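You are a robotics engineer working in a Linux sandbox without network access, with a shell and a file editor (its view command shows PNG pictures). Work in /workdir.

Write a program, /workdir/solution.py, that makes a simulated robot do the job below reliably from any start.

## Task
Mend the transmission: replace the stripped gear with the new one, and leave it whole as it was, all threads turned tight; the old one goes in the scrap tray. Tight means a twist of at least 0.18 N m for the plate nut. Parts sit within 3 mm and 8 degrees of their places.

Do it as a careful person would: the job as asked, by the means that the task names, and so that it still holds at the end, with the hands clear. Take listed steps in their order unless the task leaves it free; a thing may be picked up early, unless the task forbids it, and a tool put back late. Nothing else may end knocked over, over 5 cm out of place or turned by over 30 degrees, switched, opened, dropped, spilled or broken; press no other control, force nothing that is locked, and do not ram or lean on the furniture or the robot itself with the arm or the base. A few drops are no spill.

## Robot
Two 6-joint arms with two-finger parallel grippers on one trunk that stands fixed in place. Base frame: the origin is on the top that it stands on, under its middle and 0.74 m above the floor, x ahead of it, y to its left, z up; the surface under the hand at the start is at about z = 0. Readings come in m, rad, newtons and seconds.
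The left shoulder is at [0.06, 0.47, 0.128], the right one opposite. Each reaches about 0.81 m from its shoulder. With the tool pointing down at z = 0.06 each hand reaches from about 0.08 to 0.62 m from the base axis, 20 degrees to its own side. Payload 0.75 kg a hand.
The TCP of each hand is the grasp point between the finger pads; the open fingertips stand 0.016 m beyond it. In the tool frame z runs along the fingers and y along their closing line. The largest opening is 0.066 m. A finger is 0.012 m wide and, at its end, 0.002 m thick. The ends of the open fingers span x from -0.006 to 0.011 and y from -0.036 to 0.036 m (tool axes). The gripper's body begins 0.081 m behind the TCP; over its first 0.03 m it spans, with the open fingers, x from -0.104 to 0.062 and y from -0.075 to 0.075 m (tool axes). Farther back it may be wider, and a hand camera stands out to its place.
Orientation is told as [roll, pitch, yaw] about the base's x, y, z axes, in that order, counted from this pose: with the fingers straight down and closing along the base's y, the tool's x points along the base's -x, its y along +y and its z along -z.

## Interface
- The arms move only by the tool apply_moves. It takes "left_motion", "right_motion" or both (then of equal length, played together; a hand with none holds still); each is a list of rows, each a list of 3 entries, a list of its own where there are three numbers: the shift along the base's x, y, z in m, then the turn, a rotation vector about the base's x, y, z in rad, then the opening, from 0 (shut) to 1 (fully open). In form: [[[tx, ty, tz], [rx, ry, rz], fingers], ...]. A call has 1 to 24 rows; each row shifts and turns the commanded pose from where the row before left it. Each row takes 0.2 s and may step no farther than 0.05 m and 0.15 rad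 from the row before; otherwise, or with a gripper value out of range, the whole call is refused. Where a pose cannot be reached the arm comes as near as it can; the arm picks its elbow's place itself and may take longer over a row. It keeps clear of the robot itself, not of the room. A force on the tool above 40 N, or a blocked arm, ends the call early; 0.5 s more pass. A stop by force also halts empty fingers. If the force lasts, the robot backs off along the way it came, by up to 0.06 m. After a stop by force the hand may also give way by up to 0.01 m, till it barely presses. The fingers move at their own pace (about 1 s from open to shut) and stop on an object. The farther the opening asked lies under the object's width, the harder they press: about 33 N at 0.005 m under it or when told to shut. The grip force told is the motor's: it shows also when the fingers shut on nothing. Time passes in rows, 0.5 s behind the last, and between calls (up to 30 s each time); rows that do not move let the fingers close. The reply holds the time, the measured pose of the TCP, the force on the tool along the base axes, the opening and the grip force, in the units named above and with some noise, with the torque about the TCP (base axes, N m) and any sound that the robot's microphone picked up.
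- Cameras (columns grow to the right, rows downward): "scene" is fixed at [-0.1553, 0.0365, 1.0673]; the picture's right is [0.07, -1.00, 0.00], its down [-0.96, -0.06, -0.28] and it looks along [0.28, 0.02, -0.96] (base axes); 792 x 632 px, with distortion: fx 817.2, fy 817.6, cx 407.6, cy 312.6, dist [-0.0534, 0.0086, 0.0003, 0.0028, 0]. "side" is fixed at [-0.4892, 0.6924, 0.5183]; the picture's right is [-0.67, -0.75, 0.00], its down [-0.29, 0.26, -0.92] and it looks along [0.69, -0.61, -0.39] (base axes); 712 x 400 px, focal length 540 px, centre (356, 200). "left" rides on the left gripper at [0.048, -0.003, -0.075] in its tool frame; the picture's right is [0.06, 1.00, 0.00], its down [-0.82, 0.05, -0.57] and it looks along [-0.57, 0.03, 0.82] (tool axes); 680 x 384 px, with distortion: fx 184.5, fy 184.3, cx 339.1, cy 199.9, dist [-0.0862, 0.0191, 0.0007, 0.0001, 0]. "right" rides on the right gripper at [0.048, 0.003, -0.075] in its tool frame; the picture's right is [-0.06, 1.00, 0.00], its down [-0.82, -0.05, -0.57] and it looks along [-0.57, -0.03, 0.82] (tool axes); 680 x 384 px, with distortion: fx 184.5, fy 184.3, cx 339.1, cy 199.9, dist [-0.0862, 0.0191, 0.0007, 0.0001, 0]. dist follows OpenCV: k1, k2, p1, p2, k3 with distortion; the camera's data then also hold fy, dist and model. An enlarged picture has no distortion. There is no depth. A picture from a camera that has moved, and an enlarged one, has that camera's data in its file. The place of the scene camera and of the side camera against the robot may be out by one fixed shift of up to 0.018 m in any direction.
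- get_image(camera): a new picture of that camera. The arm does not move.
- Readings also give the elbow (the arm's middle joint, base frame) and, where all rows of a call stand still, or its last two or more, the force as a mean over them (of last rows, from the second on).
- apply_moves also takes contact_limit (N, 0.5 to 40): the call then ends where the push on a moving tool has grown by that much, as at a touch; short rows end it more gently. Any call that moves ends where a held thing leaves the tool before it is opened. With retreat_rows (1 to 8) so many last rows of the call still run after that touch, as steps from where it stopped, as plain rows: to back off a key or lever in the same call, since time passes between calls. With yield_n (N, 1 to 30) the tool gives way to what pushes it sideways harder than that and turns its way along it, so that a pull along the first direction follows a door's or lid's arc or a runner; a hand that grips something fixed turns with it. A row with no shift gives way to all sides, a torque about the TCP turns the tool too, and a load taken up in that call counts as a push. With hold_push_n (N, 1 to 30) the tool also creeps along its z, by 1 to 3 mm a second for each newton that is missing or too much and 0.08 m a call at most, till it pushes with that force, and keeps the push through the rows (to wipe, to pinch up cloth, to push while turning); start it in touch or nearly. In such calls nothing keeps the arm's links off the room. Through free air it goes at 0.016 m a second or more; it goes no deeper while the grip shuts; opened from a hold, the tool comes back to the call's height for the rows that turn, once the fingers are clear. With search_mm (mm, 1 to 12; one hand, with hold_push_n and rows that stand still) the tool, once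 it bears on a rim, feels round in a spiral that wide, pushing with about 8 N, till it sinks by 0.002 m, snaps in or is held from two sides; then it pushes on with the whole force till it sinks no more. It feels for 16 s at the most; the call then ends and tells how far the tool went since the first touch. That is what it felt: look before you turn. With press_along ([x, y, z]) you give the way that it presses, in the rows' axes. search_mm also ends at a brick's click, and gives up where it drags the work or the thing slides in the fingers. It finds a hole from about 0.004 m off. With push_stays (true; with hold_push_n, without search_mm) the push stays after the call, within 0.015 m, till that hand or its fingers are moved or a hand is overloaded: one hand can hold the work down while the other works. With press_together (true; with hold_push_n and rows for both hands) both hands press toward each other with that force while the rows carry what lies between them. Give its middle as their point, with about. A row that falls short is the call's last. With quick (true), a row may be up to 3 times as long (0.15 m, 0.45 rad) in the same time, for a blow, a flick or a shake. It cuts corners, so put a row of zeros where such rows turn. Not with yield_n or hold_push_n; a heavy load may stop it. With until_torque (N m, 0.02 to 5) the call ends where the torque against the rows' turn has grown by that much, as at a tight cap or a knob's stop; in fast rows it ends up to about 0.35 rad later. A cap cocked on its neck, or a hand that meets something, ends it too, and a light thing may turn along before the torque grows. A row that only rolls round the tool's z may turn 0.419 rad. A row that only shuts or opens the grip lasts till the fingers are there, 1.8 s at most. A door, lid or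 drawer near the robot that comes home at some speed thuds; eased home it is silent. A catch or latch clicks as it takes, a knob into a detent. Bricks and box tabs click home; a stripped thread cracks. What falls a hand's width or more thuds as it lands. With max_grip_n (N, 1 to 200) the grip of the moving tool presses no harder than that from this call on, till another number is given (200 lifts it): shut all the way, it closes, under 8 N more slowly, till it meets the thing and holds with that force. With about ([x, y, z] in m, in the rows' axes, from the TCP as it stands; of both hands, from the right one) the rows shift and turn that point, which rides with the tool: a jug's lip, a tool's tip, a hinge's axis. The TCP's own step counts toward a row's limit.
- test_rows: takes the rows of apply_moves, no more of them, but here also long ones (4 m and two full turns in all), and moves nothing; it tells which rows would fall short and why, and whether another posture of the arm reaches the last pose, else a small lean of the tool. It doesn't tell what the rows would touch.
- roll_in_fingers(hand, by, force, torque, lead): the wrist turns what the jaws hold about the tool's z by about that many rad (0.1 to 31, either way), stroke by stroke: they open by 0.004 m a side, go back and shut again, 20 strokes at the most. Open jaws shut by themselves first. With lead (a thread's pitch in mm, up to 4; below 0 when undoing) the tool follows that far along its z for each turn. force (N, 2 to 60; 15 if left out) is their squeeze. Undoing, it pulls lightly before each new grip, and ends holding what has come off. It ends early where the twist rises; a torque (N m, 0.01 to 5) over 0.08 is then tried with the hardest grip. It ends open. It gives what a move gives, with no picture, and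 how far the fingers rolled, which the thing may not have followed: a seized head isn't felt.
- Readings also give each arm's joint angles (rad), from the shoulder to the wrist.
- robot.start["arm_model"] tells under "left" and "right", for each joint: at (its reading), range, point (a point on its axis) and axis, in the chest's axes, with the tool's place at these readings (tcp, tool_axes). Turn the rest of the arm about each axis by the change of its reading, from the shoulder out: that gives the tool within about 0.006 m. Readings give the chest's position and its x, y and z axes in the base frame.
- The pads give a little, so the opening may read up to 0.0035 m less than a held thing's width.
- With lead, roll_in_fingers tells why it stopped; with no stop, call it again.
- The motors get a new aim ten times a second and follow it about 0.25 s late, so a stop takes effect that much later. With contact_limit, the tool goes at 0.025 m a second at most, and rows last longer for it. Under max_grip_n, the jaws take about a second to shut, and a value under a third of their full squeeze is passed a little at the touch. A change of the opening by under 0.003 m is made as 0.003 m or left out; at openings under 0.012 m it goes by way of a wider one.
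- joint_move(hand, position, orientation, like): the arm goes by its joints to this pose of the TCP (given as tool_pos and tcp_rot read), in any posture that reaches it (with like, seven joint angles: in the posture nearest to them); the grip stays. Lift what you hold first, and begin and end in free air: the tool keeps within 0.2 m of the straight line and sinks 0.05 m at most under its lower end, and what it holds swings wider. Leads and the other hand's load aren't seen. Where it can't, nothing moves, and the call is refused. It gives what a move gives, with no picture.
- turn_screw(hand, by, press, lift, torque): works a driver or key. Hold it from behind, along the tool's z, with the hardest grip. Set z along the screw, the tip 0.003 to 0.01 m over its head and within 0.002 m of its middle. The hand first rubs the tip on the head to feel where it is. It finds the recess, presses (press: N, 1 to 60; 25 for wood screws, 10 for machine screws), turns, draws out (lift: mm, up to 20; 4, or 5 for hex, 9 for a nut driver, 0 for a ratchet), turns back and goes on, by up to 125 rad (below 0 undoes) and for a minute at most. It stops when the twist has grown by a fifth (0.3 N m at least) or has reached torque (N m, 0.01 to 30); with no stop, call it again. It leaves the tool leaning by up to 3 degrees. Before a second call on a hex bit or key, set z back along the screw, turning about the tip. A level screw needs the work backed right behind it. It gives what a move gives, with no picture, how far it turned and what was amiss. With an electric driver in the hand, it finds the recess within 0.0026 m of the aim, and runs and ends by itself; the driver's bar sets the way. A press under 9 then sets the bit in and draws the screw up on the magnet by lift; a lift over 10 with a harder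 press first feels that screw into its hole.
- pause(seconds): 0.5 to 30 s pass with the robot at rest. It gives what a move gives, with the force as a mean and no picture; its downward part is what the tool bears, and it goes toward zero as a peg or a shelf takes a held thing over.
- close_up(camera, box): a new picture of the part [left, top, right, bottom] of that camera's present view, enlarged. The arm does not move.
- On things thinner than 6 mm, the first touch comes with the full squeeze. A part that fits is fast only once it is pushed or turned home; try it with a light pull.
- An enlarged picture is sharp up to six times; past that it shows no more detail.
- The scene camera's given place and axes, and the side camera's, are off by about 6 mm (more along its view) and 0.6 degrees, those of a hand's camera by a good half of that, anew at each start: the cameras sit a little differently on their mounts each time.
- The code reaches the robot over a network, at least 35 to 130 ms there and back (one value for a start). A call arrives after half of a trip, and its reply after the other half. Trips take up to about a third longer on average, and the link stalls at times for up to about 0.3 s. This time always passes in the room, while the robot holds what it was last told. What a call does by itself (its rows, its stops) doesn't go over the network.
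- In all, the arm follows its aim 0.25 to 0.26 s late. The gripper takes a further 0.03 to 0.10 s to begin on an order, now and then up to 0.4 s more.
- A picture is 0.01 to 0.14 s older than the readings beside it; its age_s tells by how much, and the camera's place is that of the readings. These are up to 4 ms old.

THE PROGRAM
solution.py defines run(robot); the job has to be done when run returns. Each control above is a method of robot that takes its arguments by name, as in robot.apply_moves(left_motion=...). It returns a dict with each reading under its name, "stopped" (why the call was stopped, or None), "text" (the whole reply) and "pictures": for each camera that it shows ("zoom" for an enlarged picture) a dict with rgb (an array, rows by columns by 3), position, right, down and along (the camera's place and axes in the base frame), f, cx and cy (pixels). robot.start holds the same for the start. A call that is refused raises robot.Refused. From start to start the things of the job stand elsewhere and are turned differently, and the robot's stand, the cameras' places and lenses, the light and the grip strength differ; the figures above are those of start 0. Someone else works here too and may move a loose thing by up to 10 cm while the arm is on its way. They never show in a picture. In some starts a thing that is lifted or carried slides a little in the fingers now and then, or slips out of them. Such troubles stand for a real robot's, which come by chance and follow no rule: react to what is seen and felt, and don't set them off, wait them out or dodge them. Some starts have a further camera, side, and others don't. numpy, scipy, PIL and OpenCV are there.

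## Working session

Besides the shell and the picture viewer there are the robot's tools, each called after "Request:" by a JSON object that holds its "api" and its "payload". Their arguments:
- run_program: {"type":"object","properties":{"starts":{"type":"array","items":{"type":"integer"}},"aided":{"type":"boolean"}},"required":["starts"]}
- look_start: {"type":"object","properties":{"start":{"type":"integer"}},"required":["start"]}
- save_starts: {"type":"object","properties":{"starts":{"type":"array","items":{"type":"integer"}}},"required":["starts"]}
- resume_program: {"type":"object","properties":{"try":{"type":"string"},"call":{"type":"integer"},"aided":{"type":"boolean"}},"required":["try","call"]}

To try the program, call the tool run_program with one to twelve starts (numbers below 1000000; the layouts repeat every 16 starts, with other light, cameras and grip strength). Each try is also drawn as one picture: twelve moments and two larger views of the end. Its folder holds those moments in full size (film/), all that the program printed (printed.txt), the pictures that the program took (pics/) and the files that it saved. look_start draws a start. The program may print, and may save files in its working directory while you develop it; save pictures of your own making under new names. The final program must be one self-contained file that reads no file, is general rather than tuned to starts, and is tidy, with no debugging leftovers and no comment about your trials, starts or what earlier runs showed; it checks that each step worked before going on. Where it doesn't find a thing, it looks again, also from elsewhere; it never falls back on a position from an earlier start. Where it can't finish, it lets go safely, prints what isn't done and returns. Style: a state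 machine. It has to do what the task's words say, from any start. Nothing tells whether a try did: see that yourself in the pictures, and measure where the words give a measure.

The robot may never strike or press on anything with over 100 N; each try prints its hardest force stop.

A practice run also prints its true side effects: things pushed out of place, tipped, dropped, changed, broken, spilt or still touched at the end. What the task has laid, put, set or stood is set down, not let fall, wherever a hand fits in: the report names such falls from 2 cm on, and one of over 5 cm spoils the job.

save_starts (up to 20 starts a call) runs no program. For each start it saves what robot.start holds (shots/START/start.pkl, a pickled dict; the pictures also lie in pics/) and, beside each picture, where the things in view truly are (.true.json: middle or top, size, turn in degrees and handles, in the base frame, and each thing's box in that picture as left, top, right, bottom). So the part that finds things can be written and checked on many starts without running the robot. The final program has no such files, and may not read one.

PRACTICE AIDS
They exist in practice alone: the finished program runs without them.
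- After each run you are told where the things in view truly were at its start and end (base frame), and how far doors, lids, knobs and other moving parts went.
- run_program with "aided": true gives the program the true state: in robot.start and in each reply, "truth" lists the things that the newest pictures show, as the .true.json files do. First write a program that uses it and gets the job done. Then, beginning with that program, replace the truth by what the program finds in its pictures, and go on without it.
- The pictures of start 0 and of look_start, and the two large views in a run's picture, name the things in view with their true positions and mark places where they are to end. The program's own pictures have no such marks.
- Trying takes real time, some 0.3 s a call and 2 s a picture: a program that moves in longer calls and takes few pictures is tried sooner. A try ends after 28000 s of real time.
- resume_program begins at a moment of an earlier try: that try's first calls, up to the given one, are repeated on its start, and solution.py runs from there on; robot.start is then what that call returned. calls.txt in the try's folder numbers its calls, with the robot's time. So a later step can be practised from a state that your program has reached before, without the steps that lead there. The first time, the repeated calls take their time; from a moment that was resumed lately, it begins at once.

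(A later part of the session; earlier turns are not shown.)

```bash
cd /workdir; cat src/d_hand.py src/e_bench.py; cat src/dev.py; cat src/run.py
```

```text
# --------------------------------------------------------------------------- hands

TIP = 0.016                        # the fingertips stand this far beyond the grasp point
FINGER_CORNER = np.array([0.0084, 0, TIP])
FINGER_BACK, FINGER_FRONT = np.array([0.192, 0.466, -1]), np.array([-0.354, 0.099, -1])


def finger_corners(opening, sign):
    near = FINGER_CORNER + sign * opening / 2 * EY
    return near, near - 0.01 * EX, near + sign * 0.0017 * EY, np.array([1, sign, 1])


def finger_edges(opening):
    edges = []
    for sign in (-1, 1):
        near, far, outer, mirror = finger_corners(opening - 0.0002, sign)
        back, front = FINGER_BACK * mirror, FINGER_FRONT * mirror
        edges += [line(near - 0.001 * EX, far + 0.001 * EX, sign * EY, DARK, 16),
                  line(outer + 0.001 * back, outer + 0.018 * back, -EX, DARK, 20),
                  line(far + 0.001 * front, far + 0.018 * front, sign * EY, DARK, 20)]
    return np.vstack(edges)


def finger_hull(opening, sign):
    near, far, outer, mirror = finger_corners(opening, sign)
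    return np.array([near, far, outer, outer + 0.08 * FINGER_BACK * mirror,
                     far + 0.08 * FINGER_FRONT * [1, 0, 1], far + 0.08 * np.array([-0.354, 0.466 * sign, -1])])


def finger_points(opening):
    return np.vstack([hull[[0, 1, 2, 2]] + t * (hull[[4, 4, 3, 5]] - hull[[1, 1, 2, 2]])
                      for hull in (finger_hull(opening, -1), finger_hull(opening, 1)) for t in np.linspace(0, 1, 9)])


def gripper_points(opening):
    """Points on the fingers, the camera and the underside of the gripper's body."""
    body = [[x, y, -0.079] for x in np.linspace(-0.104, 0.062, 13) for y in np.linspace(-0.075, 0.075, 11)]
    return np.vstack([finger_points(opening), body, oblong(0.035, 0.065, -0.02, 0.02, -0.06)])


class Hand(Arm):
    """An arm with its gripper, its camera and the part that it holds."""

    def __init__(self, robot, side):
        super().__init__(robot, side)
        self.lens = View(robot.start["pictures"][side])
        self.mount = inv(self.reading()) @ self.lens.told
        self.part = self.grasp = self.blind = None
        self.calibrated = False
        self.outward = 1 if side == "left" else -1
        self.facing = -self.outward * 90 * DEG

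    @property
    def camera(self):
        return self.pose @ self.mount

    @property
    def load(self):
        """The pose of the held part."""
        return self.pose @ self.grasp

    def aim(self, pose, facing, keyed=False):
        """The tool's pose that has the held part at this pose, turned so that the hand faces about this way."""
        yaw = yaw_of(self.load) + facing - heading(self.pose)
        if keyed:
            yaw += wrap(yaw_of(pose) - yaw, self.part.period)
        return upright(pose[:3, 3], yaw) @ inv(self.grasp)

    def grips(self, part):
        return abs(self["width"] - part.width) < 0.0035 and self["finger_force"] > 3

    def picture(self, points, grow=10):
        """An enlarged picture of these points, in which the fingers count as hidden."""
        self.lens.pose = self.camera
        box = self.lens.box_round(points, grow)
        if box is None or box[1] > 0.6 * self.lens.size[1]:
            raise Trouble(f"the {self.side} camera does not face what it should look at")
        box[3] = min(box[3], int(0.66 * self.lens.size[1]))
        view = View(self.robot.close_up(camera=self.side, box=box)["pictures"]["zoom"])
        view.pose = self.camera
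        for sign in (-1, 1):
            view.cover(apply(inv(self.mount), finger_hull(self["width"], sign)), 5)
        return view

    def mask_load(self, view):
        if self.part:
            view.cover(apply(inv(self.mount) @ self.grasp, self.part.hull(0.0015)))
        return view

    def bench_picture(self, points):
        """A picture of the bench top, in which the load and the transmission count as hidden too."""
        view = self.mask_load(self.picture(points))
        view.cover(apply(inv(self.camera), self.blind))
        return view

    def calibrate_camera(self):
        """Finds the camera's place on the gripper from the outline of the fingers."""
        edges = finger_edges(self["width"])
        view = self.picture(apply(self.pose, edges[:, :3]), 14)
        view.covered[:] = 0
        lever = adjoint(self.mount)
        fit = search_fit(view, fixed(edges), inv(self.mount), lever @ spread(0.25, 3.5) @ lever.T, 0.8)
        if fit.share > 0.6:
            self.mount = inv(fit.pose)
        return fit.share > 0.6

    def expect(self, pose, doubt=0.0):
        """A thing's pose in the camera, its covariance, and how it depends on the arm's filter."""
        H = -adjoint(inv(pose) @ self.pose) @ self.sensitivity()
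        lever = adjoint(inv(pose) @ self.camera)
        return inv(self.camera) @ pose, H @ self.cov @ H.T + lever @ spread(0.08, 0.15) @ lever.T + doubt, H

    def sight_fixed(self, view, model, pose, doubt=0.0, tries=8, **options):
        """Corrects the arm's pose by a model that stands at this pose; gives the model's pose, or None."""
        prior, cov, H = self.expect(pose, doubt)
        fit = search_fit(view, model, prior, cov, 0.72, tries, **options)
        if fit.share < 0.55 or fit.count < 30:
            return None
        step, narrowed = fit.cautious()
        self.learn(H, cov, step, narrowed)
        view.pose = self.camera
        return self.camera @ nudge(prior, step)

    def sight_lying(self, thing, pose, half):
        """The pose of a thing that stands upright within half of this pose, or None."""
        reach = thing.hull(half).clip([-1, -1, 0], [1, 1, thing.height])
        view = self.bench_picture(apply(pose, reach))
        for guess in sweep(view, thing.face, pose[:3, 3], half, 0.0007, thing.turns(yaw_of(pose)), 3):
            guess = polish(view, thing.edges, guess, 0.003, 8 * DEG * bool(thing.period))
            found = self.sight_fixed(view, thing.edges, guess, spread([0.3, 0.3, 3], [2, 2, thing.doubt]), 0)
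            if found is not None:
                return upright([*found[:2, 3], pose[2, 3]], yaw_of(found))
        return None

    def sight_held(self, view=None):
        """Measures how the held part sits in the fingers; it may have slid."""
        part, load = self.part, self.load
        view = view or self.picture(apply(load, part.hull(0.008)))
        prior = inv(self.mount) @ self.grasp
        axes = adjoint(frame(R=self.grasp[:3, :3].T))
        fits = []
        for drop, doubt in ((0, 1), (0.003, 3), (0.006, 3), (-0.003, 3), (0.009, 3)):
            cov = axes @ spread([0.7, 0.7 * doubt, 10], [1.2 * doubt, 0.5, 1.2 * doubt]) @ axes.T
            turn = min(part.period / 2, 30 * DEG if part.radius > 0.01 else 4 * DEG)
            guess = polish(view, part.edges, shifted(load, -drop * EZ), 0.005, turn)
            fits += [Fit(view, part.edges, prior, cov, inv(self.camera) @ guess)]
            if doubt > 1:
                fits += [Fit(view, part.edges, prior, cov, inv(self.camera) @ guess, reaches=(12, 9, 6, 4, 3, 2, 2))]
            fit = max(fits, key=lambda fit: fit.merit)
            if fit.share > 0.8:
                break
        if fit.share > 0.55 and fit.count > 20:
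            self.grasp = self.mount @ fit.pose
            return True
        return False


# --------------------------------------------------------------------------- the bench
# Obstacles are upright prisms: x, y, yaw, the two half sides of a rectangle, a radius round it, top.

CELL, CELLS = 0.005, 90
TRUNK = [0, 0, 0, 0, 0, 0.055, 1]
TRAY_FLOOR = 0.004
ANY_WAY = np.arange(-120, 121, 10) * DEG


def gaps(points, prisms):
    """The least distance from each set of points to these prisms."""
    x, y, yaw, a, b, radius, top = np.transpose(prisms)
    d = (points[..., :1] - x + 1j * (points[..., 1:2] - y)) * np.exp(-1j * yaw)
    u, v = np.abs(d.real) - a, np.abs(d.imag) - b
    side = np.hypot(u.clip(0), v.clip(0)) + np.maximum(u, v).clip(None, 0) - radius
    return np.maximum(side, points[..., 2:] - top).min((-1, -2))


def grip_pose(part, pose, facing, above=0.0):
    return tool(pose[:3, 3] + (part.tips + TIP + above) * EZ, facing)


def wide_enough(part):
    return min(part.width + 0.016, FULL_OPENING)


class Bench:
    """What is known of the workplace, and where there is room in it."""

    def __init__(self, hands):
        self.parts, self.tray = make_parts(), make_tray()
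        self.rig = make_rig(self.fitted)
        self.bare = np.zeros((2 * CELLS + 1,) * 2, bool)
        self.blocked = [TRUNK] + [[*hand.points[0, :2], 0, 0, 0, radius, top]
                                  for hand in hands for radius, top in ((0.11, 0.04), (0.075, 1))]

    @property
    def fitted(self):
        return [part for part in self.parts.values() if part.place == "rig"]

    def seat(self, part, foot=None):
        """The part's pose in the transmission, or at this height over its seat."""
        return self.rig.pose @ upright([0, part.y, foot or part.foot], 0 if part.name == "plate" else 90 * DEG)

    def heading(self, part):
        return yaw_of(self.rig.pose) + part.heading

    def note_bare(self, view):
        """Marks where this picture shows nothing but the bench top."""
        rgb, shown = view.on_level(np.zeros(3), CELLS, CELL)
        if shown.any():
            odd = channels(rgb)[..., :DARK] - np.median(channels(rgb[shown])[:, :DARK], 0)
            self.bare |= shown & (np.abs(odd).max(-1) < 0.18)

    def obstacles(self, part):
        """All that is in the way of a hand that takes or lays this part."""
        rig, tray = self.rig.pose, self.tray.pose
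        prisms = self.blocked + [self.rig.prism(rig), [*rig[:2, 3], yaw_of(rig), 0.03, 0.128, 0, 0.01]]
        prisms += [[*apply(rig, [x, y, 0])[:2], 0, 0, 0, radius + 0.003, top] for x, y, radius, _, top in POSTS]
        prisms += [other.prism(self.seat(other)) for other in self.fitted]
        prisms += [other.prism(other.pose) for other in self.parts.values()
                   if other.place == "table" and other is not part]
        if part.name != "old gear":
            return prisms + [self.tray.prism(tray)]
        a, b = np.add(self.tray.half, 0.002)
        return prisms + [[*apply(tray, [x, y, 0])[:2], yaw_of(tray), a - abs(x), b - abs(y), 0.003, self.tray.height]
                         for x, y in ((a, 0), (-a, 0), (0, b), (0, -b))]

    def risk(self, points, prisms):
        """Grows as these points come near obstacles, leave the bare top or go beyond the transmission."""
        u, v = np.moveaxis((points[..., :2] / CELL).round().astype(int).clip(-CELLS, CELLS) + CELLS, -1, 0)
        beyond = (points[..., 0].max(-1) - self.rig.pose[0, 3] - 0.08).clip(0)
        return (60 * (0.025 - gaps(points, prisms)).clip(0)) ** 2 + 0.3 * (~self.bare[v, u]).mean(-1) + 4 * beyond

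    def roomiest(self, hand, part, places, turns, prisms, cost=0.0):
        """Of these places and turns of the hand, the pose and heading with most room for the open gripper."""
        choices = []
        for turn in turns:
            shape = apply(grip_pose(part, np.eye(4), hand.facing + turn), gripper_points(wide_enough(part)))
            risks = cost + self.risk(places[:, None] + shape, prisms) + 0.2 * abs(turn)
            choices += [(risk, hand.facing + turn, *place) for risk, place in zip(risks, places)]
        for _, facing, *place in sorted(choices)[:300]:
            if hand.reaches(grip_pose(part, upright(place), facing)):
                return upright(place), facing
        raise Trouble(f"the {hand.side} arm reaches no place for the {part.name}")

    def grip_heading(self, hand, part):
        """The heading at which the hand has most room to take a lying part."""
        if part.name == "plate":
            return yaw_of(part.pose) + part.heading
        return self.roomiest(hand, part, part.pose[None, :3, 3], ANY_WAY, self.obstacles(part))[1]

    def spot_in_tray(self, hand, part):
        places = apply(self.tray.pose, [[x, y, TRAY_FLOOR] for x in (-0.008, 0, 0.008) for y in (-0.008, 0, 0.008)])
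        prisms = self.obstacles(part)
        return self.roomiest(hand, part, places, ANY_WAY, prisms, self.risk(places[:, None] + part.hull(), prisms))

    def spot_on_table(self, hand, part):
        """A place on this hand's side where the part can be laid and taken up again."""
        waiting = [other for other in self.parts.values() if other.spot and other is not part]
        prisms = self.obstacles(part) + [other.prism(other.spot[0]) for other in waiting]
        x, y = np.meshgrid(np.arange(max(part.radius, 0.02) - 0.045, 0.17, 0.01), np.arange(0.12, 0.35, 0.01))
        places = np.c_[x.ravel(), hand.outward * y.ravel(), 0 * x.ravel()]
        cost = self.risk(places[:, None] + part.hull(), prisms)
        cost += np.linalg.norm(places - [0.06, hand.outward * 0.22, 0], axis=1)
        for other in waiting:
            fingers = apply(grip_pose(other, *other.spot), finger_points(wide_enough(other)))
            cost += (60 * (0.02 - gaps(fingers - places[:, None], [part.prism(np.eye(4))])).clip(0)) ** 2
        turns = [0] if part.name == "plate" else np.radians([0, 45, -45, -hand.outward * 90])
        return self.roomiest(hand, part, places, turns, prisms, cost)


# ---- development hooks
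import pickle, time, os, sys, traceback
LOG = open('log.txt', 'w', buffering=1)
DATA, MOVES, FITS, PICS = [], [], [], {}
BASE = [0]
np.set_printoptions(suppress=True, linewidth=200)
def say(*a): print(*a, file=LOG)
def num(robot): return BASE[0] + robot._n
def where():
    f = sys._getframe(2); names = []
    while f and len(names) < 3:
        if f.f_code.co_name == 'run': break
        if f.f_code.co_name not in ('play', '<module>', 'logged', 'wrapped', 'move', 'state'): names.append(f.f_code.co_name)
        f = f.f_back
    return '<'.join(names)
def eul(T): return (Rotation.from_matrix(T[:3, :3]).as_euler('xyz') / DEG).round(1)
def mm(T): return (T[:3, 3] * 1e3).round(1)
_take = Arm.take_reply
def logged(s, o):
    _take(s, o); T = s.pose
    ex = [l for l in o['text'].split('\n') if not l.startswith(('left_', 'right_', 'chest', 'time', 'left joints allow', 'right joints allow', 'truth', 'stops so far'))]
    lag = (s.command[:3, 3] - s['tool_pos']) * 1e3 if hasattr(s, 'command') else np.zeros(3)
    say(num(s.robot), s.side[0], where(), 't%.0f' % o['time_s'], mm(T), eul(T[:3, :3] @ TOOL_DOWN), *(('load', mm(s.load), eul(s.load)) if getattr(s, 'part', None) else ()),
        'lag', lag.round(1), 'F', s['contact_force'], 'Mz', s['moment'][2], 'w', s['width'], s['finger_force'], ex or '')
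Arm.take_reply = logged
_play = Arm.play
def play(s, rows, *a, **k):
    before = s.q; out = _play(s, rows, *a, **k)
    MOVES.append(dict(side=s.side, before=before, rows=np.array(rows[-3:]), q=s.q, drift=s.drift, friction=s.friction, adrift=s.adrift, F=s['contact_force'], M=s['moment'], where=where(), held=s.part and s.part.name, ok=out, n=num(s.robot)))
    return out
Arm.play = play
_fit = Fit.__init__
def fit_init(s, *a, **k): _fit(s, *a, **k); FITS.append(s)
Fit.__init__ = fit_init
_view = View.__init__
def view_init(s, p): _view(s, p); s.pic = p
View.__init__ = view_init
UNIT = np.r_[[DEG] * 3, [MM] * 3]
def spy(cls, name):
    inner = getattr(cls, name)
    def wrapped(me, *a, **k):
        s = me if cls is Hand else me.hand
        FITS.clear(); T = s.pose; before = dict(mount=s.mount, grasp=s.grasp, cov=s.cov.copy(), true=T); t = time.time()
        part = a[0] if a and isinstance(a[0], Thing) else s.part
        out = inner(me, *a, **k)
        if not FITS: return out
        f = max(FITS, key=lambda f: f.merit)
        if name == 'sight_held': extra = 'grasp %s %s change %s' % (mm(s.grasp), eul(TOOL_DOWN @ s.grasp[:3, :3]), (between(before['grasp'], s.grasp) / UNIT).round(1))
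        elif name == 'calibrate_camera': extra = str((between(before['mount'], s.mount) / UNIT).round(1))
        elif name == 'foot_on_rig': extra = 'proud %s %s' % (out and round((out - part.foot) * 1e3, 1), eul(f.view.pose @ f.pose))
        else: extra = 'moved %s %s' % (((s.pose - T)[:3, 3] * 1e3).round(1), (between(T, s.pose)[:3] / DEG).round(2))
        ok = out is not None and out is not False
        if name == 'sight_lying' and ok: extra += ' at %s %s off %s' % (mm(out), eul(out)[2], mm(out - a[1]))
        if name == 'sight_fixed' and sys._getframe(1).f_code.co_name == 'sight_lying': return out
        say(num(s.robot), '   ', name, part.name if part else '', ok, 'share %.2f n %d strain %.1f fits %d %.1fs' % (f.share, f.count, f.strain, len(FITS), time.time() - t), extra)
        pic = dict(f.view.pic); pic['rgb'] = cv2.imencode('.jpg', pic['rgb'], [cv2.IMWRITE_JPEG_QUALITY, 97, cv2.IMWRITE_JPEG_SAMPLING_FACTOR, cv2.IMWRITE_JPEG_SAMPLING_FACTOR_444])[1]
        DATA.append(dict(before, tag=name + ' ' + (part.name if part else ''), side=s.side, n=num(s.robot), pic=pic, covered=np.packbits(f.view.covered), pose=f.pose, edges=f.edges, good=getattr(f, 'good', None), ok=ok, w=s['width'], q=s.q,
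                         args=[x for x in a if isinstance(x, (np.ndarray, float))], fitted=[p.name for p in JOB.bench.fitted], rig=JOB.bench.rig.pose, after=s.pose))
        return out
    setattr(cls, name, wrapped)
for name in ('calibrate_camera', 'sight_fixed', 'sight_lying', 'sight_held'): spy(Hand, name)
spy(Job, 'foot_on_rig')
def snapshot(job, state):
    b = job.bench
    thing = lambda t: {k: v for k, v in t.__dict__.items() if k in ('pose', 'place', 'home', 'spot', 'side', 'heading', 'jammed')}
    return dict(state=state, n=num(job.robot), pics=PICS, hands={k: dict({a: v for a, v in h.__dict__.items() if a not in ('robot', 'part', 'lens')}, part=h.part and h.part.name, reply={a: v for a, v in h.reply.items() if a != 'pictures'}) for k, h in job.hands.items()},
                parts={k: thing(p) for k, p in b.parts.items()}, tray=thing(b.tray), rig=thing(b.rig), bench={k: v for k, v in b.__dict__.items() if k not in ('parts', 'tray', 'rig')},
                job=dict({k: v for k, v in job.__dict__.items() if k not in ('robot', 'hands', 'bench') and not callable(v)}, calls={k: v.__name__ for k, v in job.__dict__.items() if callable(v) and k != 'robot'}, hand=job.hand.side, part=job.part and job.part.name))
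def restore(robot, S):
    global JOB
    job = JOB = Job.__new__(Job); job.robot = robot; job.hands = {}; PICS.update(S['pics']); BASE[0] = S['n'] - 1
    for k, d in S['hands'].items():
        h = job.hands[k] = Hand.__new__(Hand); h.__dict__.update(d); h.robot = robot; h.lens = View(PICS[k])
    b = job.bench = Bench(job.hands.values()); b.__dict__.update(S['bench']); b.tray.__dict__.update(S['tray']); b.rig.__dict__.update(S['rig'])
    for k, d in S['parts'].items(): b.parts[k].__dict__.update(d)
    for h in job.hands.values(): h.part = b.parts.get(h.part)
    job.stage, job.failed = job.choose, None; job.__dict__.update(S['job']); job.__dict__.update({k: getattr(job, v) for k, v in S['job'].get('calls', {}).items()}); job.__dict__.pop('calls', None)
    job.hand = job.hands[job.hand]; job.part = b.parts.get(job.part)
    for h in job.hands.values():
        if h is job.hand and 'time_s' in robot.start and h.side + '_width' in robot.start: h.take_reply(robot.start)
    return job
STATES = []
def watch(name):
    inner = getattr(Job, name)
    def state(job):
        say('=====', num(job.robot), name, job.part.name if job.part else '')
        S = snapshot(job, name); S['pics'] = None; STATES.append(pickle.dumps(S))
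        if STOP(job, name): raise SystemExit
        try: return inner(job)
        except (Trouble, job.robot.Refused) as e: say('!!!!!', num(job.robot), name, e); raise
    state.__name__ = name; setattr(Job, name, state)
STOP = lambda job, name: False
def watch_all():
    for name in 'wake find_rig calibrate take_stock choose find grip_on_rig unscrew lift_off pick_up check_grasp park scrap fit press_home tighten check_seat inspect recover give_up'.split():
        if hasattr(Job, name): watch(name)
def load_state(run, n, state=None):
    pics, states = pickle.load(open('/workdir/runs/%s/states.pkl' % run, 'rb'))
    S = [S for S in map(pickle.loads, states) if S['n'] == n and state in (None, S['state'])][0]; S['pics'] = pics
    return S
def szoom(robot, cam, p, h, tag=''):
    if cam not in PICS: return
    v = View(PICS[cam]); box = v.box_round(np.array(p) + h * np.vstack([np.eye(3), -np.eye(3)]))
    if box: DATA.append(dict(tag=tag, side=cam, pic=robot.close_up(camera=cam, box=box)['pictures']['zoom'], n=num(robot)))
def guarded(body):
    def run(robot):
        watch_all(); t = time.time()
        try: body(robot)
        except SystemExit: pass
        except Exception: say(traceback.format_exc()); print(traceback.format_exc()[-1500:])
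        finally:
            pickle.dump(DATA, open('data.pkl', 'wb')); pickle.dump(MOVES, open('moves.pkl', 'wb')); pickle.dump((PICS, STATES), open('states.pkl', 'wb'))
            print('calls', num(robot), 'real %.0f s' % (time.time() - t))
    return run
def fresh(robot):
    global JOB
    PICS.update(robot.start['pictures']); JOB = Job(robot); JOB.run(JOB.wake)
def resumed(run, n, state=None):
    def body(robot):
        S = load_state(run, n, state); job = restore(robot, S); job.run(getattr(job, S['state']))
    return body
run = guarded(fresh)
STOP=lambda job,name:job.troubles>5
```

```bash
cd /workdir; cat src/stats.py; cat src/lg.sh; ls runs | tail -22; grep -n '!!!!!' runs/019*/log.txt runs/020*/log.txt | cut -c1-200
```

```text
import sys,re,glob,numpy as np
for f in sorted(sum([glob.glob('/workdir/runs/%s*/log.txt'%a) for a in sys.argv[1:]],[])):
    out=[];cur=None;tr=[];peak=0;settles=0;proud=[];mz=[]
    for l in open(f):
        w=l.split()
        if not w: continue
        if w[0]=='=====':
            cur=dict(state=w[2],part=' '.join(w[3:]),jig=0,slide=0,settle=0,back=0,n=w[1],mz=0,strokes=0); out.append(cur)
        elif w[0]=='!!!!!': tr.append(' '.join(w[1:])[:90].replace('the right arm was stopped: stopped in','').replace('the left arm was stopped: stopped in',''))
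        elif len(w)>3 and w[1] in 'lr' and cur:
            if w[2].startswith('jiggle'): cur['jig']+=1
            if w[2].startswith('settle'): cur['settle']+=1; settles+=1
            if w[2]=='fit' and cur['slide']: cur['back']+=1; cur['slide']=0
            if w[2].startswith('slide_down'): cur['slide']+=1
            if w[2].startswith(('twist<tighten','twist<unscrew')): cur['strokes']+=1
            F=np.array(eval(re.search(r'F (\[.*?\])',l).group(1))); peak=max(peak,np.linalg.norm(F))
            if 'torque_up' in w[2]: cur['mz']=max(cur['mz'],float(re.search(r'Mz (\S+)',l).group(1)))
            if 'passed its limit' in l: tr.append(w[0]+' FORCE '+w[2])
        elif 'foot_on_rig' in l and cur['state']=='check_seat': proud.append(re.search(r'proud (\S+)',l).group(1))
    print(f.split('/')[-2],'peak %.0f settles %d'%(peak,settles),'fit(j/b):',' '.join('%s:%d/%d'%(c['part'][:2]+c['part'][-1],c['jig'],c['back']) for c in out if c['state']=='fit' and (c['jig'] or c['back'])),
      '| tight',' '.join('%d:%.2f'%(c['strokes'],c['mz']) for c in out if c['state']=='tighten'),'| proud',' '.join(proud))
    for t in tr: print('     ',t)
#!/bin/bash
# compact log view: lg.sh RUN [from to]
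sed -e 's/  */ /g' -e 's/\[ /[/g' -e 's/ \]/]/g' -e 's/stopped in row/row/' -e 's/; the commanded pose.*//' -e 's/(the readings.*//' runs/$1/log.txt | awk -v a=${2:-0} -v b=${3:-99999} '{n=($1=="====="||$1=="!!!!!")?$2:$1; if(n+0>=a && n+0<=b) print}' | cut -c1-${4:-230}
017_start12
017_start3
018_start0
018_start12
018_start3
018_start6
019_start12
019_start13
019_start14
019_start3
019_start7
019_start8
020_start17
020_start18
020_start20
020_start21
020_start25
020_start26
020_start27
020_start31
020_start40
020_start44
runs/019_start14/log.txt:635:!!!!! 546 pick_up the plate is not where it lay
runs/019_start3/log.txt:787:!!!!! 681 pick_up something is in the way of the hand at the right nut
runs/019_start7/log.txt:441:!!!!! 388 pick_up the new gear is not where it lay
runs/019_start8/log.txt:323:!!!!! 287 park the right arm was stopped: stopped in row 5 (right hand): the held thing left the tool; the commanded pose is now the measured one
runs/019_start8/log.txt:352:!!!!! 308 park the right arm was stopped: stopped in row 1 (right hand): the held thing left the tool; the commanded pose is now the measured one
runs/020_start17/log.txt:600:!!!!! 520 pick_up the spacer is not where it lay
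runs/020_start18/log.txt:600:!!!!! 521 pick_up the spacer is not where it lay
runs/020_start20/log.txt:470:!!!!! 415 fit the left arm was stopped: stopped in row 5 (left hand): the held thing left the tool; the commanded pose is now the measured one
runs/020_start20/log.txt:569:!!!!! 492 pick_up the right arm was stopped: stopped in row 4 (right hand): the held thing left the tool; the commanded pose is now the measured one
runs/020_start21/log.txt:649:!!!!! 551 check_grasp the left nut slipped out
runs/020_start31/log.txt:635:!!!!! 544 fit the right arm was stopped: stopped in row 5 (right hand): the held thing left the tool; the commanded pose is now the measured one
runs/020_start31/log.txt:669:!!!!! 568 fit the plate sits badly in the fingers
runs/020_start31/log.txt:830:!!!!! 706 pick_up the right nut is not where it lay
runs/020_start40/log.txt:423:!!!!! 374 lift_off the right arm was stopped: stopped in row 1 (right hand): the held thing left the tool; the commanded pose is now the measured one
runs/020_start44/log.txt:518:!!!!! 456 pick_up the pinion is not where it lay
```

```bash
cd /workdir; src/lg.sh 019_start8 280 312 200 | grep -v sight; echo; src/lg.sh 020_start20 408 424 200 | grep -v sight;  src/lg.sh 020_start20 489 494 200 | grep -v sight; echo; src/lg.sh 020_start31 538 548 200 | grep -v sight; src/lg.sh 020_start21 548 554 200; src/lg.sh 020_start40 371 377 200
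```

```text
280 r lift_off t396 [147.6 39.3 154.1] [0.1 -0.5 92.7] load [147.6 38.1 135.2] [-0.2 -0.3 92.5] lag [-2.1 2.2 23.9] F [0.1, 1.3, -3.5] Mz -0.02 w 0.0198 33.4 
281 r lift_off t398 [147.1 38.8 167.3] [0.2 -0.4 92.7] load [147.1 37.6 148.4] [-0.1 -0.2 92.5] lag [-2.2 3.4 8.7] F [-1.0, -9.8, -3.2] Mz 0.01 w 0.0198 33.3 
282 r lift_off t399 [148. 39.2 174.9] [-0.1 -0.2 92.7] load [148.1 38. 156.] [-0.4 -0. 92.5] lag [-1.6 2.8 9.2] F [-1.3, -8.8, -2.3] Mz 0.01 w 0.0198 33.3 
===== 282 check_grasp spacer
===== 283 park spacer
284 r rise<travel<park t400 [148.2 39.4 192.6] [-0.1 -0.2 92.7] load [148.3 38.2 174.7] [-0.3 -0.3 92.7] lag [-1.9 3.2 8.1] F [-1.1, -10.8, -3.6] Mz -0.04 w 0.0198 33.2 
285 r travel<park t402 [140.2 -220.1 196.3] [-0.3 -1. 90.3] load [140.3 -221. 178.4] [-0.5 -1.1 90.2] lag [-1. -1. 4.9] F [1.1, 3.7, 1.2] Mz 0.01 w 0.0198 33.5 
286 r travel<park t402 [125.6 -198.2 186.6] [0. 0.4 89.8] load [125.6 -199.6 168.7] [-0.2 0.4 89.8] lag [-1.5 6.6 6.8] F [-0.2, -3.9, -1.4] Mz 0.0 w 0.0198 33.3 
287 r set_down<park t404 [125.8 -198.5 91.9] [0.2 0.7 90.3] load [125.8 -199.9 74.] [-0. 0.6 90.3] lag [-2.9 1.2 -40.] F [-0.2, 0.3, 3.2] Mz 0.04 w 0.0 23.0 ['heard: thud', 'row 5 (right hand): the he
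!!!!! 287 park the right arm was stopped: row 5 (right hand): the held thing left the tool
===== 287 recover spacer
288 r rise<recover t406 [126.6 -199.8 192.5] [-0.1 -0.2 90.3] lag [-0.6 5.2 11.5] F [1.0, 0.5, -3.4] Mz -0.03 w 0.0 23.0 
289 r resync<rise<recover t406 [126.2 -199.8 193.] [-0.2 -0.1 90.2] lag [-0.2 4.9 10.8] F [0.1, -1.7, -0.5] Mz -0.01 w 0.0 22.5 
===== 289 choose spacer
===== 289 find spacer
290 r travel<search<find t407 [125.3 -197.5 231.7] [-0.1 -0.6 89.9] lag [-0.8 0.9 10.3] F [0.4, 1.1, -3.5] Mz -0.01 w 0.0615 1.5 
===== 292 choose spacer
===== 292 grip_on_rig output gear
293 r travel<grip_on_rig t410 [144.4 38.3 180.3] [-0.1 1.1 92.3] lag [-0.8 1.4 9.9] F [-0.9, -10.6, -4.0] Mz -0.02 w 0.06 0.2 
295 r grip_on_rig t412 [146.9 33.8 109.5] [0.2 0.9 92.5] lag [1.1 1.8 7.6] F [1.7, 3.4, 2.0] Mz 0.01 w 0.06 0.1 
297 r grip_on_rig t413 [147.4 36.1 108.1] [0.2 0.2 92.4] lag [-1.1 2.3 12.3] F [0.6, 4.9, 0.7] Mz -0.03 w 0.06 0.0 
298 r settle<grip_on_rig t413 [146.8 37.4 102.8] [-0. -0.3 92.6] lag [-0.7 1.5 11.4] F [0.3, 6.0, 1.6] Mz -0.03 w 0.06 0.0 
299 r settle<grip_on_rig t414 [147.1 36.9 102.3] [-0.3 -0.2 92.7] lag [1.1 2.4 8.1] F [-2.1, -8.3, -0.3] Mz 0.0 w 0.06 0.2 
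300 r set_fingers<shut_on<grip_on_rig t416 [147.1 38.3 104.9] [-0.4 -0.4 92.6] lag [0.2 2.3 13.] F [0.5, -4.6, -0.2] Mz 0.0 w 0.0435 32.7 
===== 300 lift_off output gear
301 r lift_off t417 [147.2 38.9 115.3] [-0.3 -0.3 92.6] load [147.5 37.2 94.2] [0. 0.1 92.4] lag [0.3 4.2 27.4] F [-0.6, -1.5, -5.5] Mz -0.03 w 0.0435 32.7 
302 r lift_off t418 [147.1 38.9 125.3] [-0.2 -0.1 92.6] load [147.3 37.1 104.2] [0.2 0.3 92.4] lag [0.3 3.8 27.8] F [-0.2, -0.9, -5.3] Mz 0.03 w 0.0435 32.7 
303 r lift_off t420 [147.1 39. 135.6] [-0.2 -0.1 92.6] load [147.2 37.2 114.5] [0.1 0.3 92.4] lag [0.2 2.9 27.6] F [1.6, -1.2, -5.5] Mz 0.02 w 0.0435 33.3 
304 r lift_off t421 [147.2 39. 146.3] [-0.2 -0.4 92.5] load [147.3 37.3 125.3] [0.1 0. 92.3] lag [0. 2.3 27.1] F [0.3, 1.6, -4.6] Mz -0.02 w 0.0435 32.7 
305 r lift_off t422 [147.2 39.7 160.] [-0.3 -0.7 92.7] load [147.4 38.2 139.] [0.1 -0.3 92.5] lag [-0.1 1. 24.2] F [0.5, 0.7, -4.4] Mz -0.01 w 0.0435 33.1 
306 r lift_off t423 [147.3 39.8 176.5] [-0.4 -1.1 92.6] load [147.5 38.4 155.4] [-0. -0.7 92.4] lag [-0.2 0.8 14.] F [-1.2, -6.1, -5.1] Mz -0.01 w 0.0435 32.9 
===== 306 check_grasp output gear
===== 307 park output gear
308 r rise<travel<park t425 [146.4 42. 195.1] [0.1 -0.6 92.9] load [146.5 40.4 174.3] [0.5 -0.1 92.7] lag [0.5 0.1 6.9] F [1.9, 6.1, 3.6] Mz -0.02 w 0.0 25.5 ['row 1 (right hand): the held thing left 
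!!!!! 308 park the right arm was stopped: row 1 (right hand): the held thing left the tool
===== 308 recover output gear
309 r resync<rise<recover t426 [146.4 42.8 195.2] [0.1 -0.8 92.9] lag [-0.2 -0.6 15.5] F [-0.4, 1.1, -0.7] Mz 0.0 w 0.0 25.7 
===== 309 choose output gear
===== 309 find output gear
310 r travel<find t427 [147.7 36.7 190.5] [-0.3 0.1 92.] lag [-0.4 -1.8 18.4] F [0.9, 9.6, 1.8] Mz -0.03 w 0.066 0.0 
312 foot_on_rig output gear True share 0.93 n 167 strain 0.5 fits 1 0.8s proud -0.6 [0. 0.1 92.3]
===== 312 choose output gear
===== 312 grip_on_rig output gear

408 l pick_up t539 [72.2 308.3 38.1] [-0. 0.3 -89.8] lag [0.4 -1.5 0.2] F [-1.0, 0.2, 2.4] Mz -0.05 w 0.0659 0.1 
410 l pick_up t540 [73.8 307.4 23.2] [-0. 0.4 -89.9] lag [0.1 -0.5 0.7] F [-0.3, -1.1, 3.9] Mz -0.04 w 0.0659 0.1 
411 l settle<pick_up t541 [74.8 307.5 17.5] [0.2 -0.2 -89.7] lag [-0.7 -0.2 0.9] F [-0.4, -0.8, 3.9] Mz 0.04 w 0.0659 0.2 
412 l set_fingers<shut_on<pick_up t543 [74.6 307.4 17.6] [0.4 -0.2 -89.4] lag [-0.2 -3.2 3.4] F [2.1, 0.7, 2.4] Mz 0.02 w 0.0515 33.2 
413 l pick_up t544 [73.4 307.3 42.1] [0.1 -0.4 -88.9] load [73.4 307.6 24.5] [-0.1 0.3 22.2] lag [0.5 -5.9 7.1] F [0.3, -1.3, -5.4] Mz -0.01 w 0.0515 33.2 
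===== 413 check_grasp new gear
===== 414 fit new gear
415 l rise<travel<fit t546 [72. 307.2 114.9] [-0.2 -0.6 -89.] load [71.9 307.4 97.6] [-0.3 0.3 22.8] lag [0.1 -1.3 83.4] F [0.2, 0.7, 1.7] Mz 0.01 w 0.0 25.5 ['row 5 (left hand): the held thing left t
!!!!! 415 fit the left arm was stopped: row 5 (left hand): the held thing left the tool
===== 415 recover new gear
416 l rise<recover t548 [71.6 308.6 189.6] [0. -0.4 -89.] lag [-0. -2.6 8.8] F [0.5, 0.4, -3.6] Mz 0.03 w 0.0 25.5 
417 l resync<rise<recover t549 [72. 308.7 190.1] [0. -0.4 -89.] lag [-0.4 -2.7 8.2] F [-0.3, 1.1, 0.5] Mz -0.01 w 0.0 25.4 
===== 417 choose new gear
===== 417 find new gear
418 l travel<search<find t550 [72.2 306.7 228.1] [0.2 0.2 -90.1] lag [0.5 -2.2 5.3] F [0.2, 2.3, -2.4] Mz 0.01 w 0.0595 1.7 
===== 420 choose new gear
===== 420 pick_up new gear
421 l travel<pick_up t551 [60. 305.8 191.1] [0.2 0.4 -90.2] lag [-1.3 -0.8 0.7] F [0.4, -3.1, 2.0] Mz 0.01 w 0.0659 0.1 
422 l pick_up t553 [59.6 305.2 73.2] [-0.1 0.3 -89.9] lag [-0.6 0.2 -1.1] F [-0.2, -0.1, 1.9] Mz 0.02 w 0.0659 0.1 
424 l pick_up t554 [63. 307.1 38.2] [-0.1 0.1 -89.9] lag [-0.3 -0.6 -1.4] F [0.2, -0.4, 2.5] Mz 0.0 w 0.0659 0.3 
489 r pick_up t623 [-20.9 -260.5 23.2] [-0.1 0.2 89.9] lag [-2.6 3.1 0.1] F [0.3, 0.5, 2.4] Mz -0.04 w 0.0598 0.1 
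490 r settle<pick_up t624 [-21.1 -260. 17.7] [0. -0.1 89.9] lag [-2.4 2.8 0.2] F [-0.3, 0.5, 2.9] Mz -0.01 w 0.0598 0.0 
491 r set_fingers<shut_on<pick_up t626 [-20.7 -259.9 17.6] [-0.1 -0.2 89.8] lag [-4.6 5.6 3.9] F [0.2, 0.3, 0.4] Mz -0.01 w 0.0435 32.5 
492 r pick_up t628 [-21.5 -259. 44.6] [0.2 -0.4 89.9] load [-21.6 -258.7 27.] [0.3 -0.2 90.2] lag [-4.4 7.4 6.3] F [-1.0, -0.1, -1.0] Mz 0.03 w 0.0 23.7 ['row 4 (right hand): the held thing left the t
!!!!! 492 pick_up the right arm was stopped: row 4 (right hand): the held thing left the tool
===== 492 recover output gear
493 r rise<recover t630 [-20.5 -259. 190.5] [-0.3 -0.1 90.1] lag [-3.5 4.2 10.] F [-0.3, 1.6, -2.9] Mz 0.0 w 0.0 24.1 
494 r resync<rise<recover t631 [-20.3 -258.7 190.9] [-0.3 -0.2 90.1] lag [-3.7 4.1 9.6] F [0.3, -1.5, 0.7] Mz -0.01 w 0.0 23.7 
===== 494 choose output gear
===== 494 find output gear

539 r pick_up t691 [65. -219.8 23.9] [0.2 0. 89.9] lag [-2.4 1.5 -0.3] F [0.2, 0.5, 3.2] Mz 0.04 w 0.0598 0.1 
540 r settle<pick_up t692 [65.6 -219.2 18.4] [-0.1 -0.1 89.4] lag [-3. 1.2 -1.] F [-0.2, -0.1, 1.6] Mz -0.03 w 0.0598 0.0 
541 r set_fingers<shut_on<pick_up t694 [65.7 -219.3 18.4] [0. -0. 89.5] lag [-2.3 4.2 2.9] F [0.2, 0.7, -0.3] Mz -0.03 w 0.0436 33.2 
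542 r pick_up t695 [66.2 -221.6 43.9] [0. -0.1 89.6] load [66.2 -221.5 25.5] [0.1 0. -0.2] lag [-2.7 9.1 7.] F [0.4, -0.2, -5.9] Mz 0.02 w 0.0436 33.1 
===== 542 check_grasp plate
===== 543 fit plate
544 r rise<travel<fit t698 [66.5 -222.6 129.8] [-0.2 -0.4 89.5] load [66.5 -222.8 111.2] [0.4 -0.1 -0.3] lag [-2.2 3.7 69.] F [0.6, -0.3, 1.1] Mz -0.06 w 0.0 17.0 ['row 5 (right hand): the held thing 
!!!!! 544 fit the right arm was stopped: row 5 (right hand): the held thing left the tool
===== 544 recover plate
545 r rise<recover t699 [65.4 -223.5 189.7] [0.1 -0.1 89.3] lag [-1.5 3.7 9.] F [-0.6, 1.2, -2.6] Mz 0.0 w 0.0 16.9 
546 r resync<rise<recover t700 [65.3 -223.7 189.9] [0.2 -0. 89.3] lag [-1.5 3.7 8.8] F [0.9, -2.6, -0.1] Mz -0.02 w 0.0 17.6 
===== 546 choose plate
===== 546 find plate
547 r travel<search<find t701 [65.9 -223.8 227.9] [-0.1 -0. 90.2] lag [1. 1.5 10.2] F [-0.7, 0.3, -2.9] Mz -0.02 w 0.058 2.0 
548 l pick_up t710 [105.3 298.3 29.7] [-0.1 -0.1 -89.9] lag [0.7 -1.1 2.] F [0.8, -0.2, 3.5] Mz -0.03 w 0.0384 0.0 
549 l settle<pick_up t710 [105.2 298.3 23.4] [0.1 0. -89.9] lag [0.3 -1.2 2.4] F [0.0, -0.8, 3.7] Mz 0.0 w 0.0384 0.1 
550 l set_fingers<shut_on<pick_up t712 [105.3 298.2 23.5] [0.2 0. -90.] lag [1.3 -4.4 5.5] F [0.7, -0.8, 0.5] Mz -0.04 w 0.0226 32.3 
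551 l pick_up t714 [106.3 297. 50.] [0.4 -0.2 -89.5] load [106.5 296.9 26.6] [0.3 -0. -142.4] lag [1.2 -5.4 7.9] F [1.1, -1.2, -4.1] Mz 0.06 w 0.0233 0.3 
===== 551 check_grasp left nut
!!!!! 551 check_grasp the left nut slipped out
===== 551 recover left nut
552 l rise<recover t716 [106.4 298.5 193.] [0.2 -0.5 -89.1] lag [1. -2.1 8.5] F [0.2, -1.3, -3.1] Mz 0.02 w 0.0226 33.0 
===== 552 choose left nut
===== 552 find left nut
553 l travel<search<find t717 [106.5 296.9 230.2] [0. -0.1 -90.] lag [0.4 -1.5 7.1] F [-0.2, 1.8, -3.5] Mz 0.02 w 0.0658 0.2 ['heard: thud']
371 r lift_off t511 [145.8 76. 108.5] [0.1 -0.1 -57.5] load [146.3 75.3 84.6] [0. 0.2 92.5] lag [-2.4 2.4 21.7] F [-1.3, -3.9, -4.9] Mz 0.01 w 0.052 33.1 
372 r lift_off t512 [145.7 76.3 114.2] [0.2 -0.1 -57.5] load [146.2 75.6 90.3] [0. 0.1 92.5] lag [-3.1 2.5 13.4] F [-1.0, -7.6, -3.9] Mz 0.02 w 0.052 32.8 
373 r lift_off t513 [145.7 76.3 123.5] [0.2 0. -57.3] load [146.2 75.7 99.6] [-0. -0.1 92.6] lag [-2.7 2.1 10.] F [-2.3, -11.6, -2.7] Mz 0.01 w 0.0483 0.0 
374 r lift_off t514 [145.9 76.2 125.1] [0.1 -0.4 -57.3] load [146.4 75.4 101.2] [-0.1 0.4 92.7] lag [-2.9 1.9 17.6] F [-0.2, 2.6, 0.7] Mz -0.01 w 0.0143 33.0 ['row 1 (right hand): the held thing left 
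!!!!! 374 lift_off the right arm was stopped: row 1 (right hand): the held thing left the tool
===== 374 recover old gear
375 r set_fingers<recover t516 [145.8 76.2 125.1] [0.1 -0.4 -57.3] lag [-2.7 1.3 14.2] F [0.0, 0.1, 0.3] Mz 0.02 w 0.0245 0.1 
376 r rise<recover t517 [146.7 74.2 186.7] [5. 5.7 -57.2] lag [-3.2 1.8 27.2] F [0.1, 2.3, -1.3] Mz 0.0 w 0.0245 0.1 
377 r resync<rise<recover t518 [146.9 74.8 184.7] [5. 5.7 -57.2] lag [-3.5 1.1 29.2] F [1.0, 7.2, 1.6] Mz 0.0 w 0.0245 0.1 
===== 377 choose old gear
===== 377 find old gear
```

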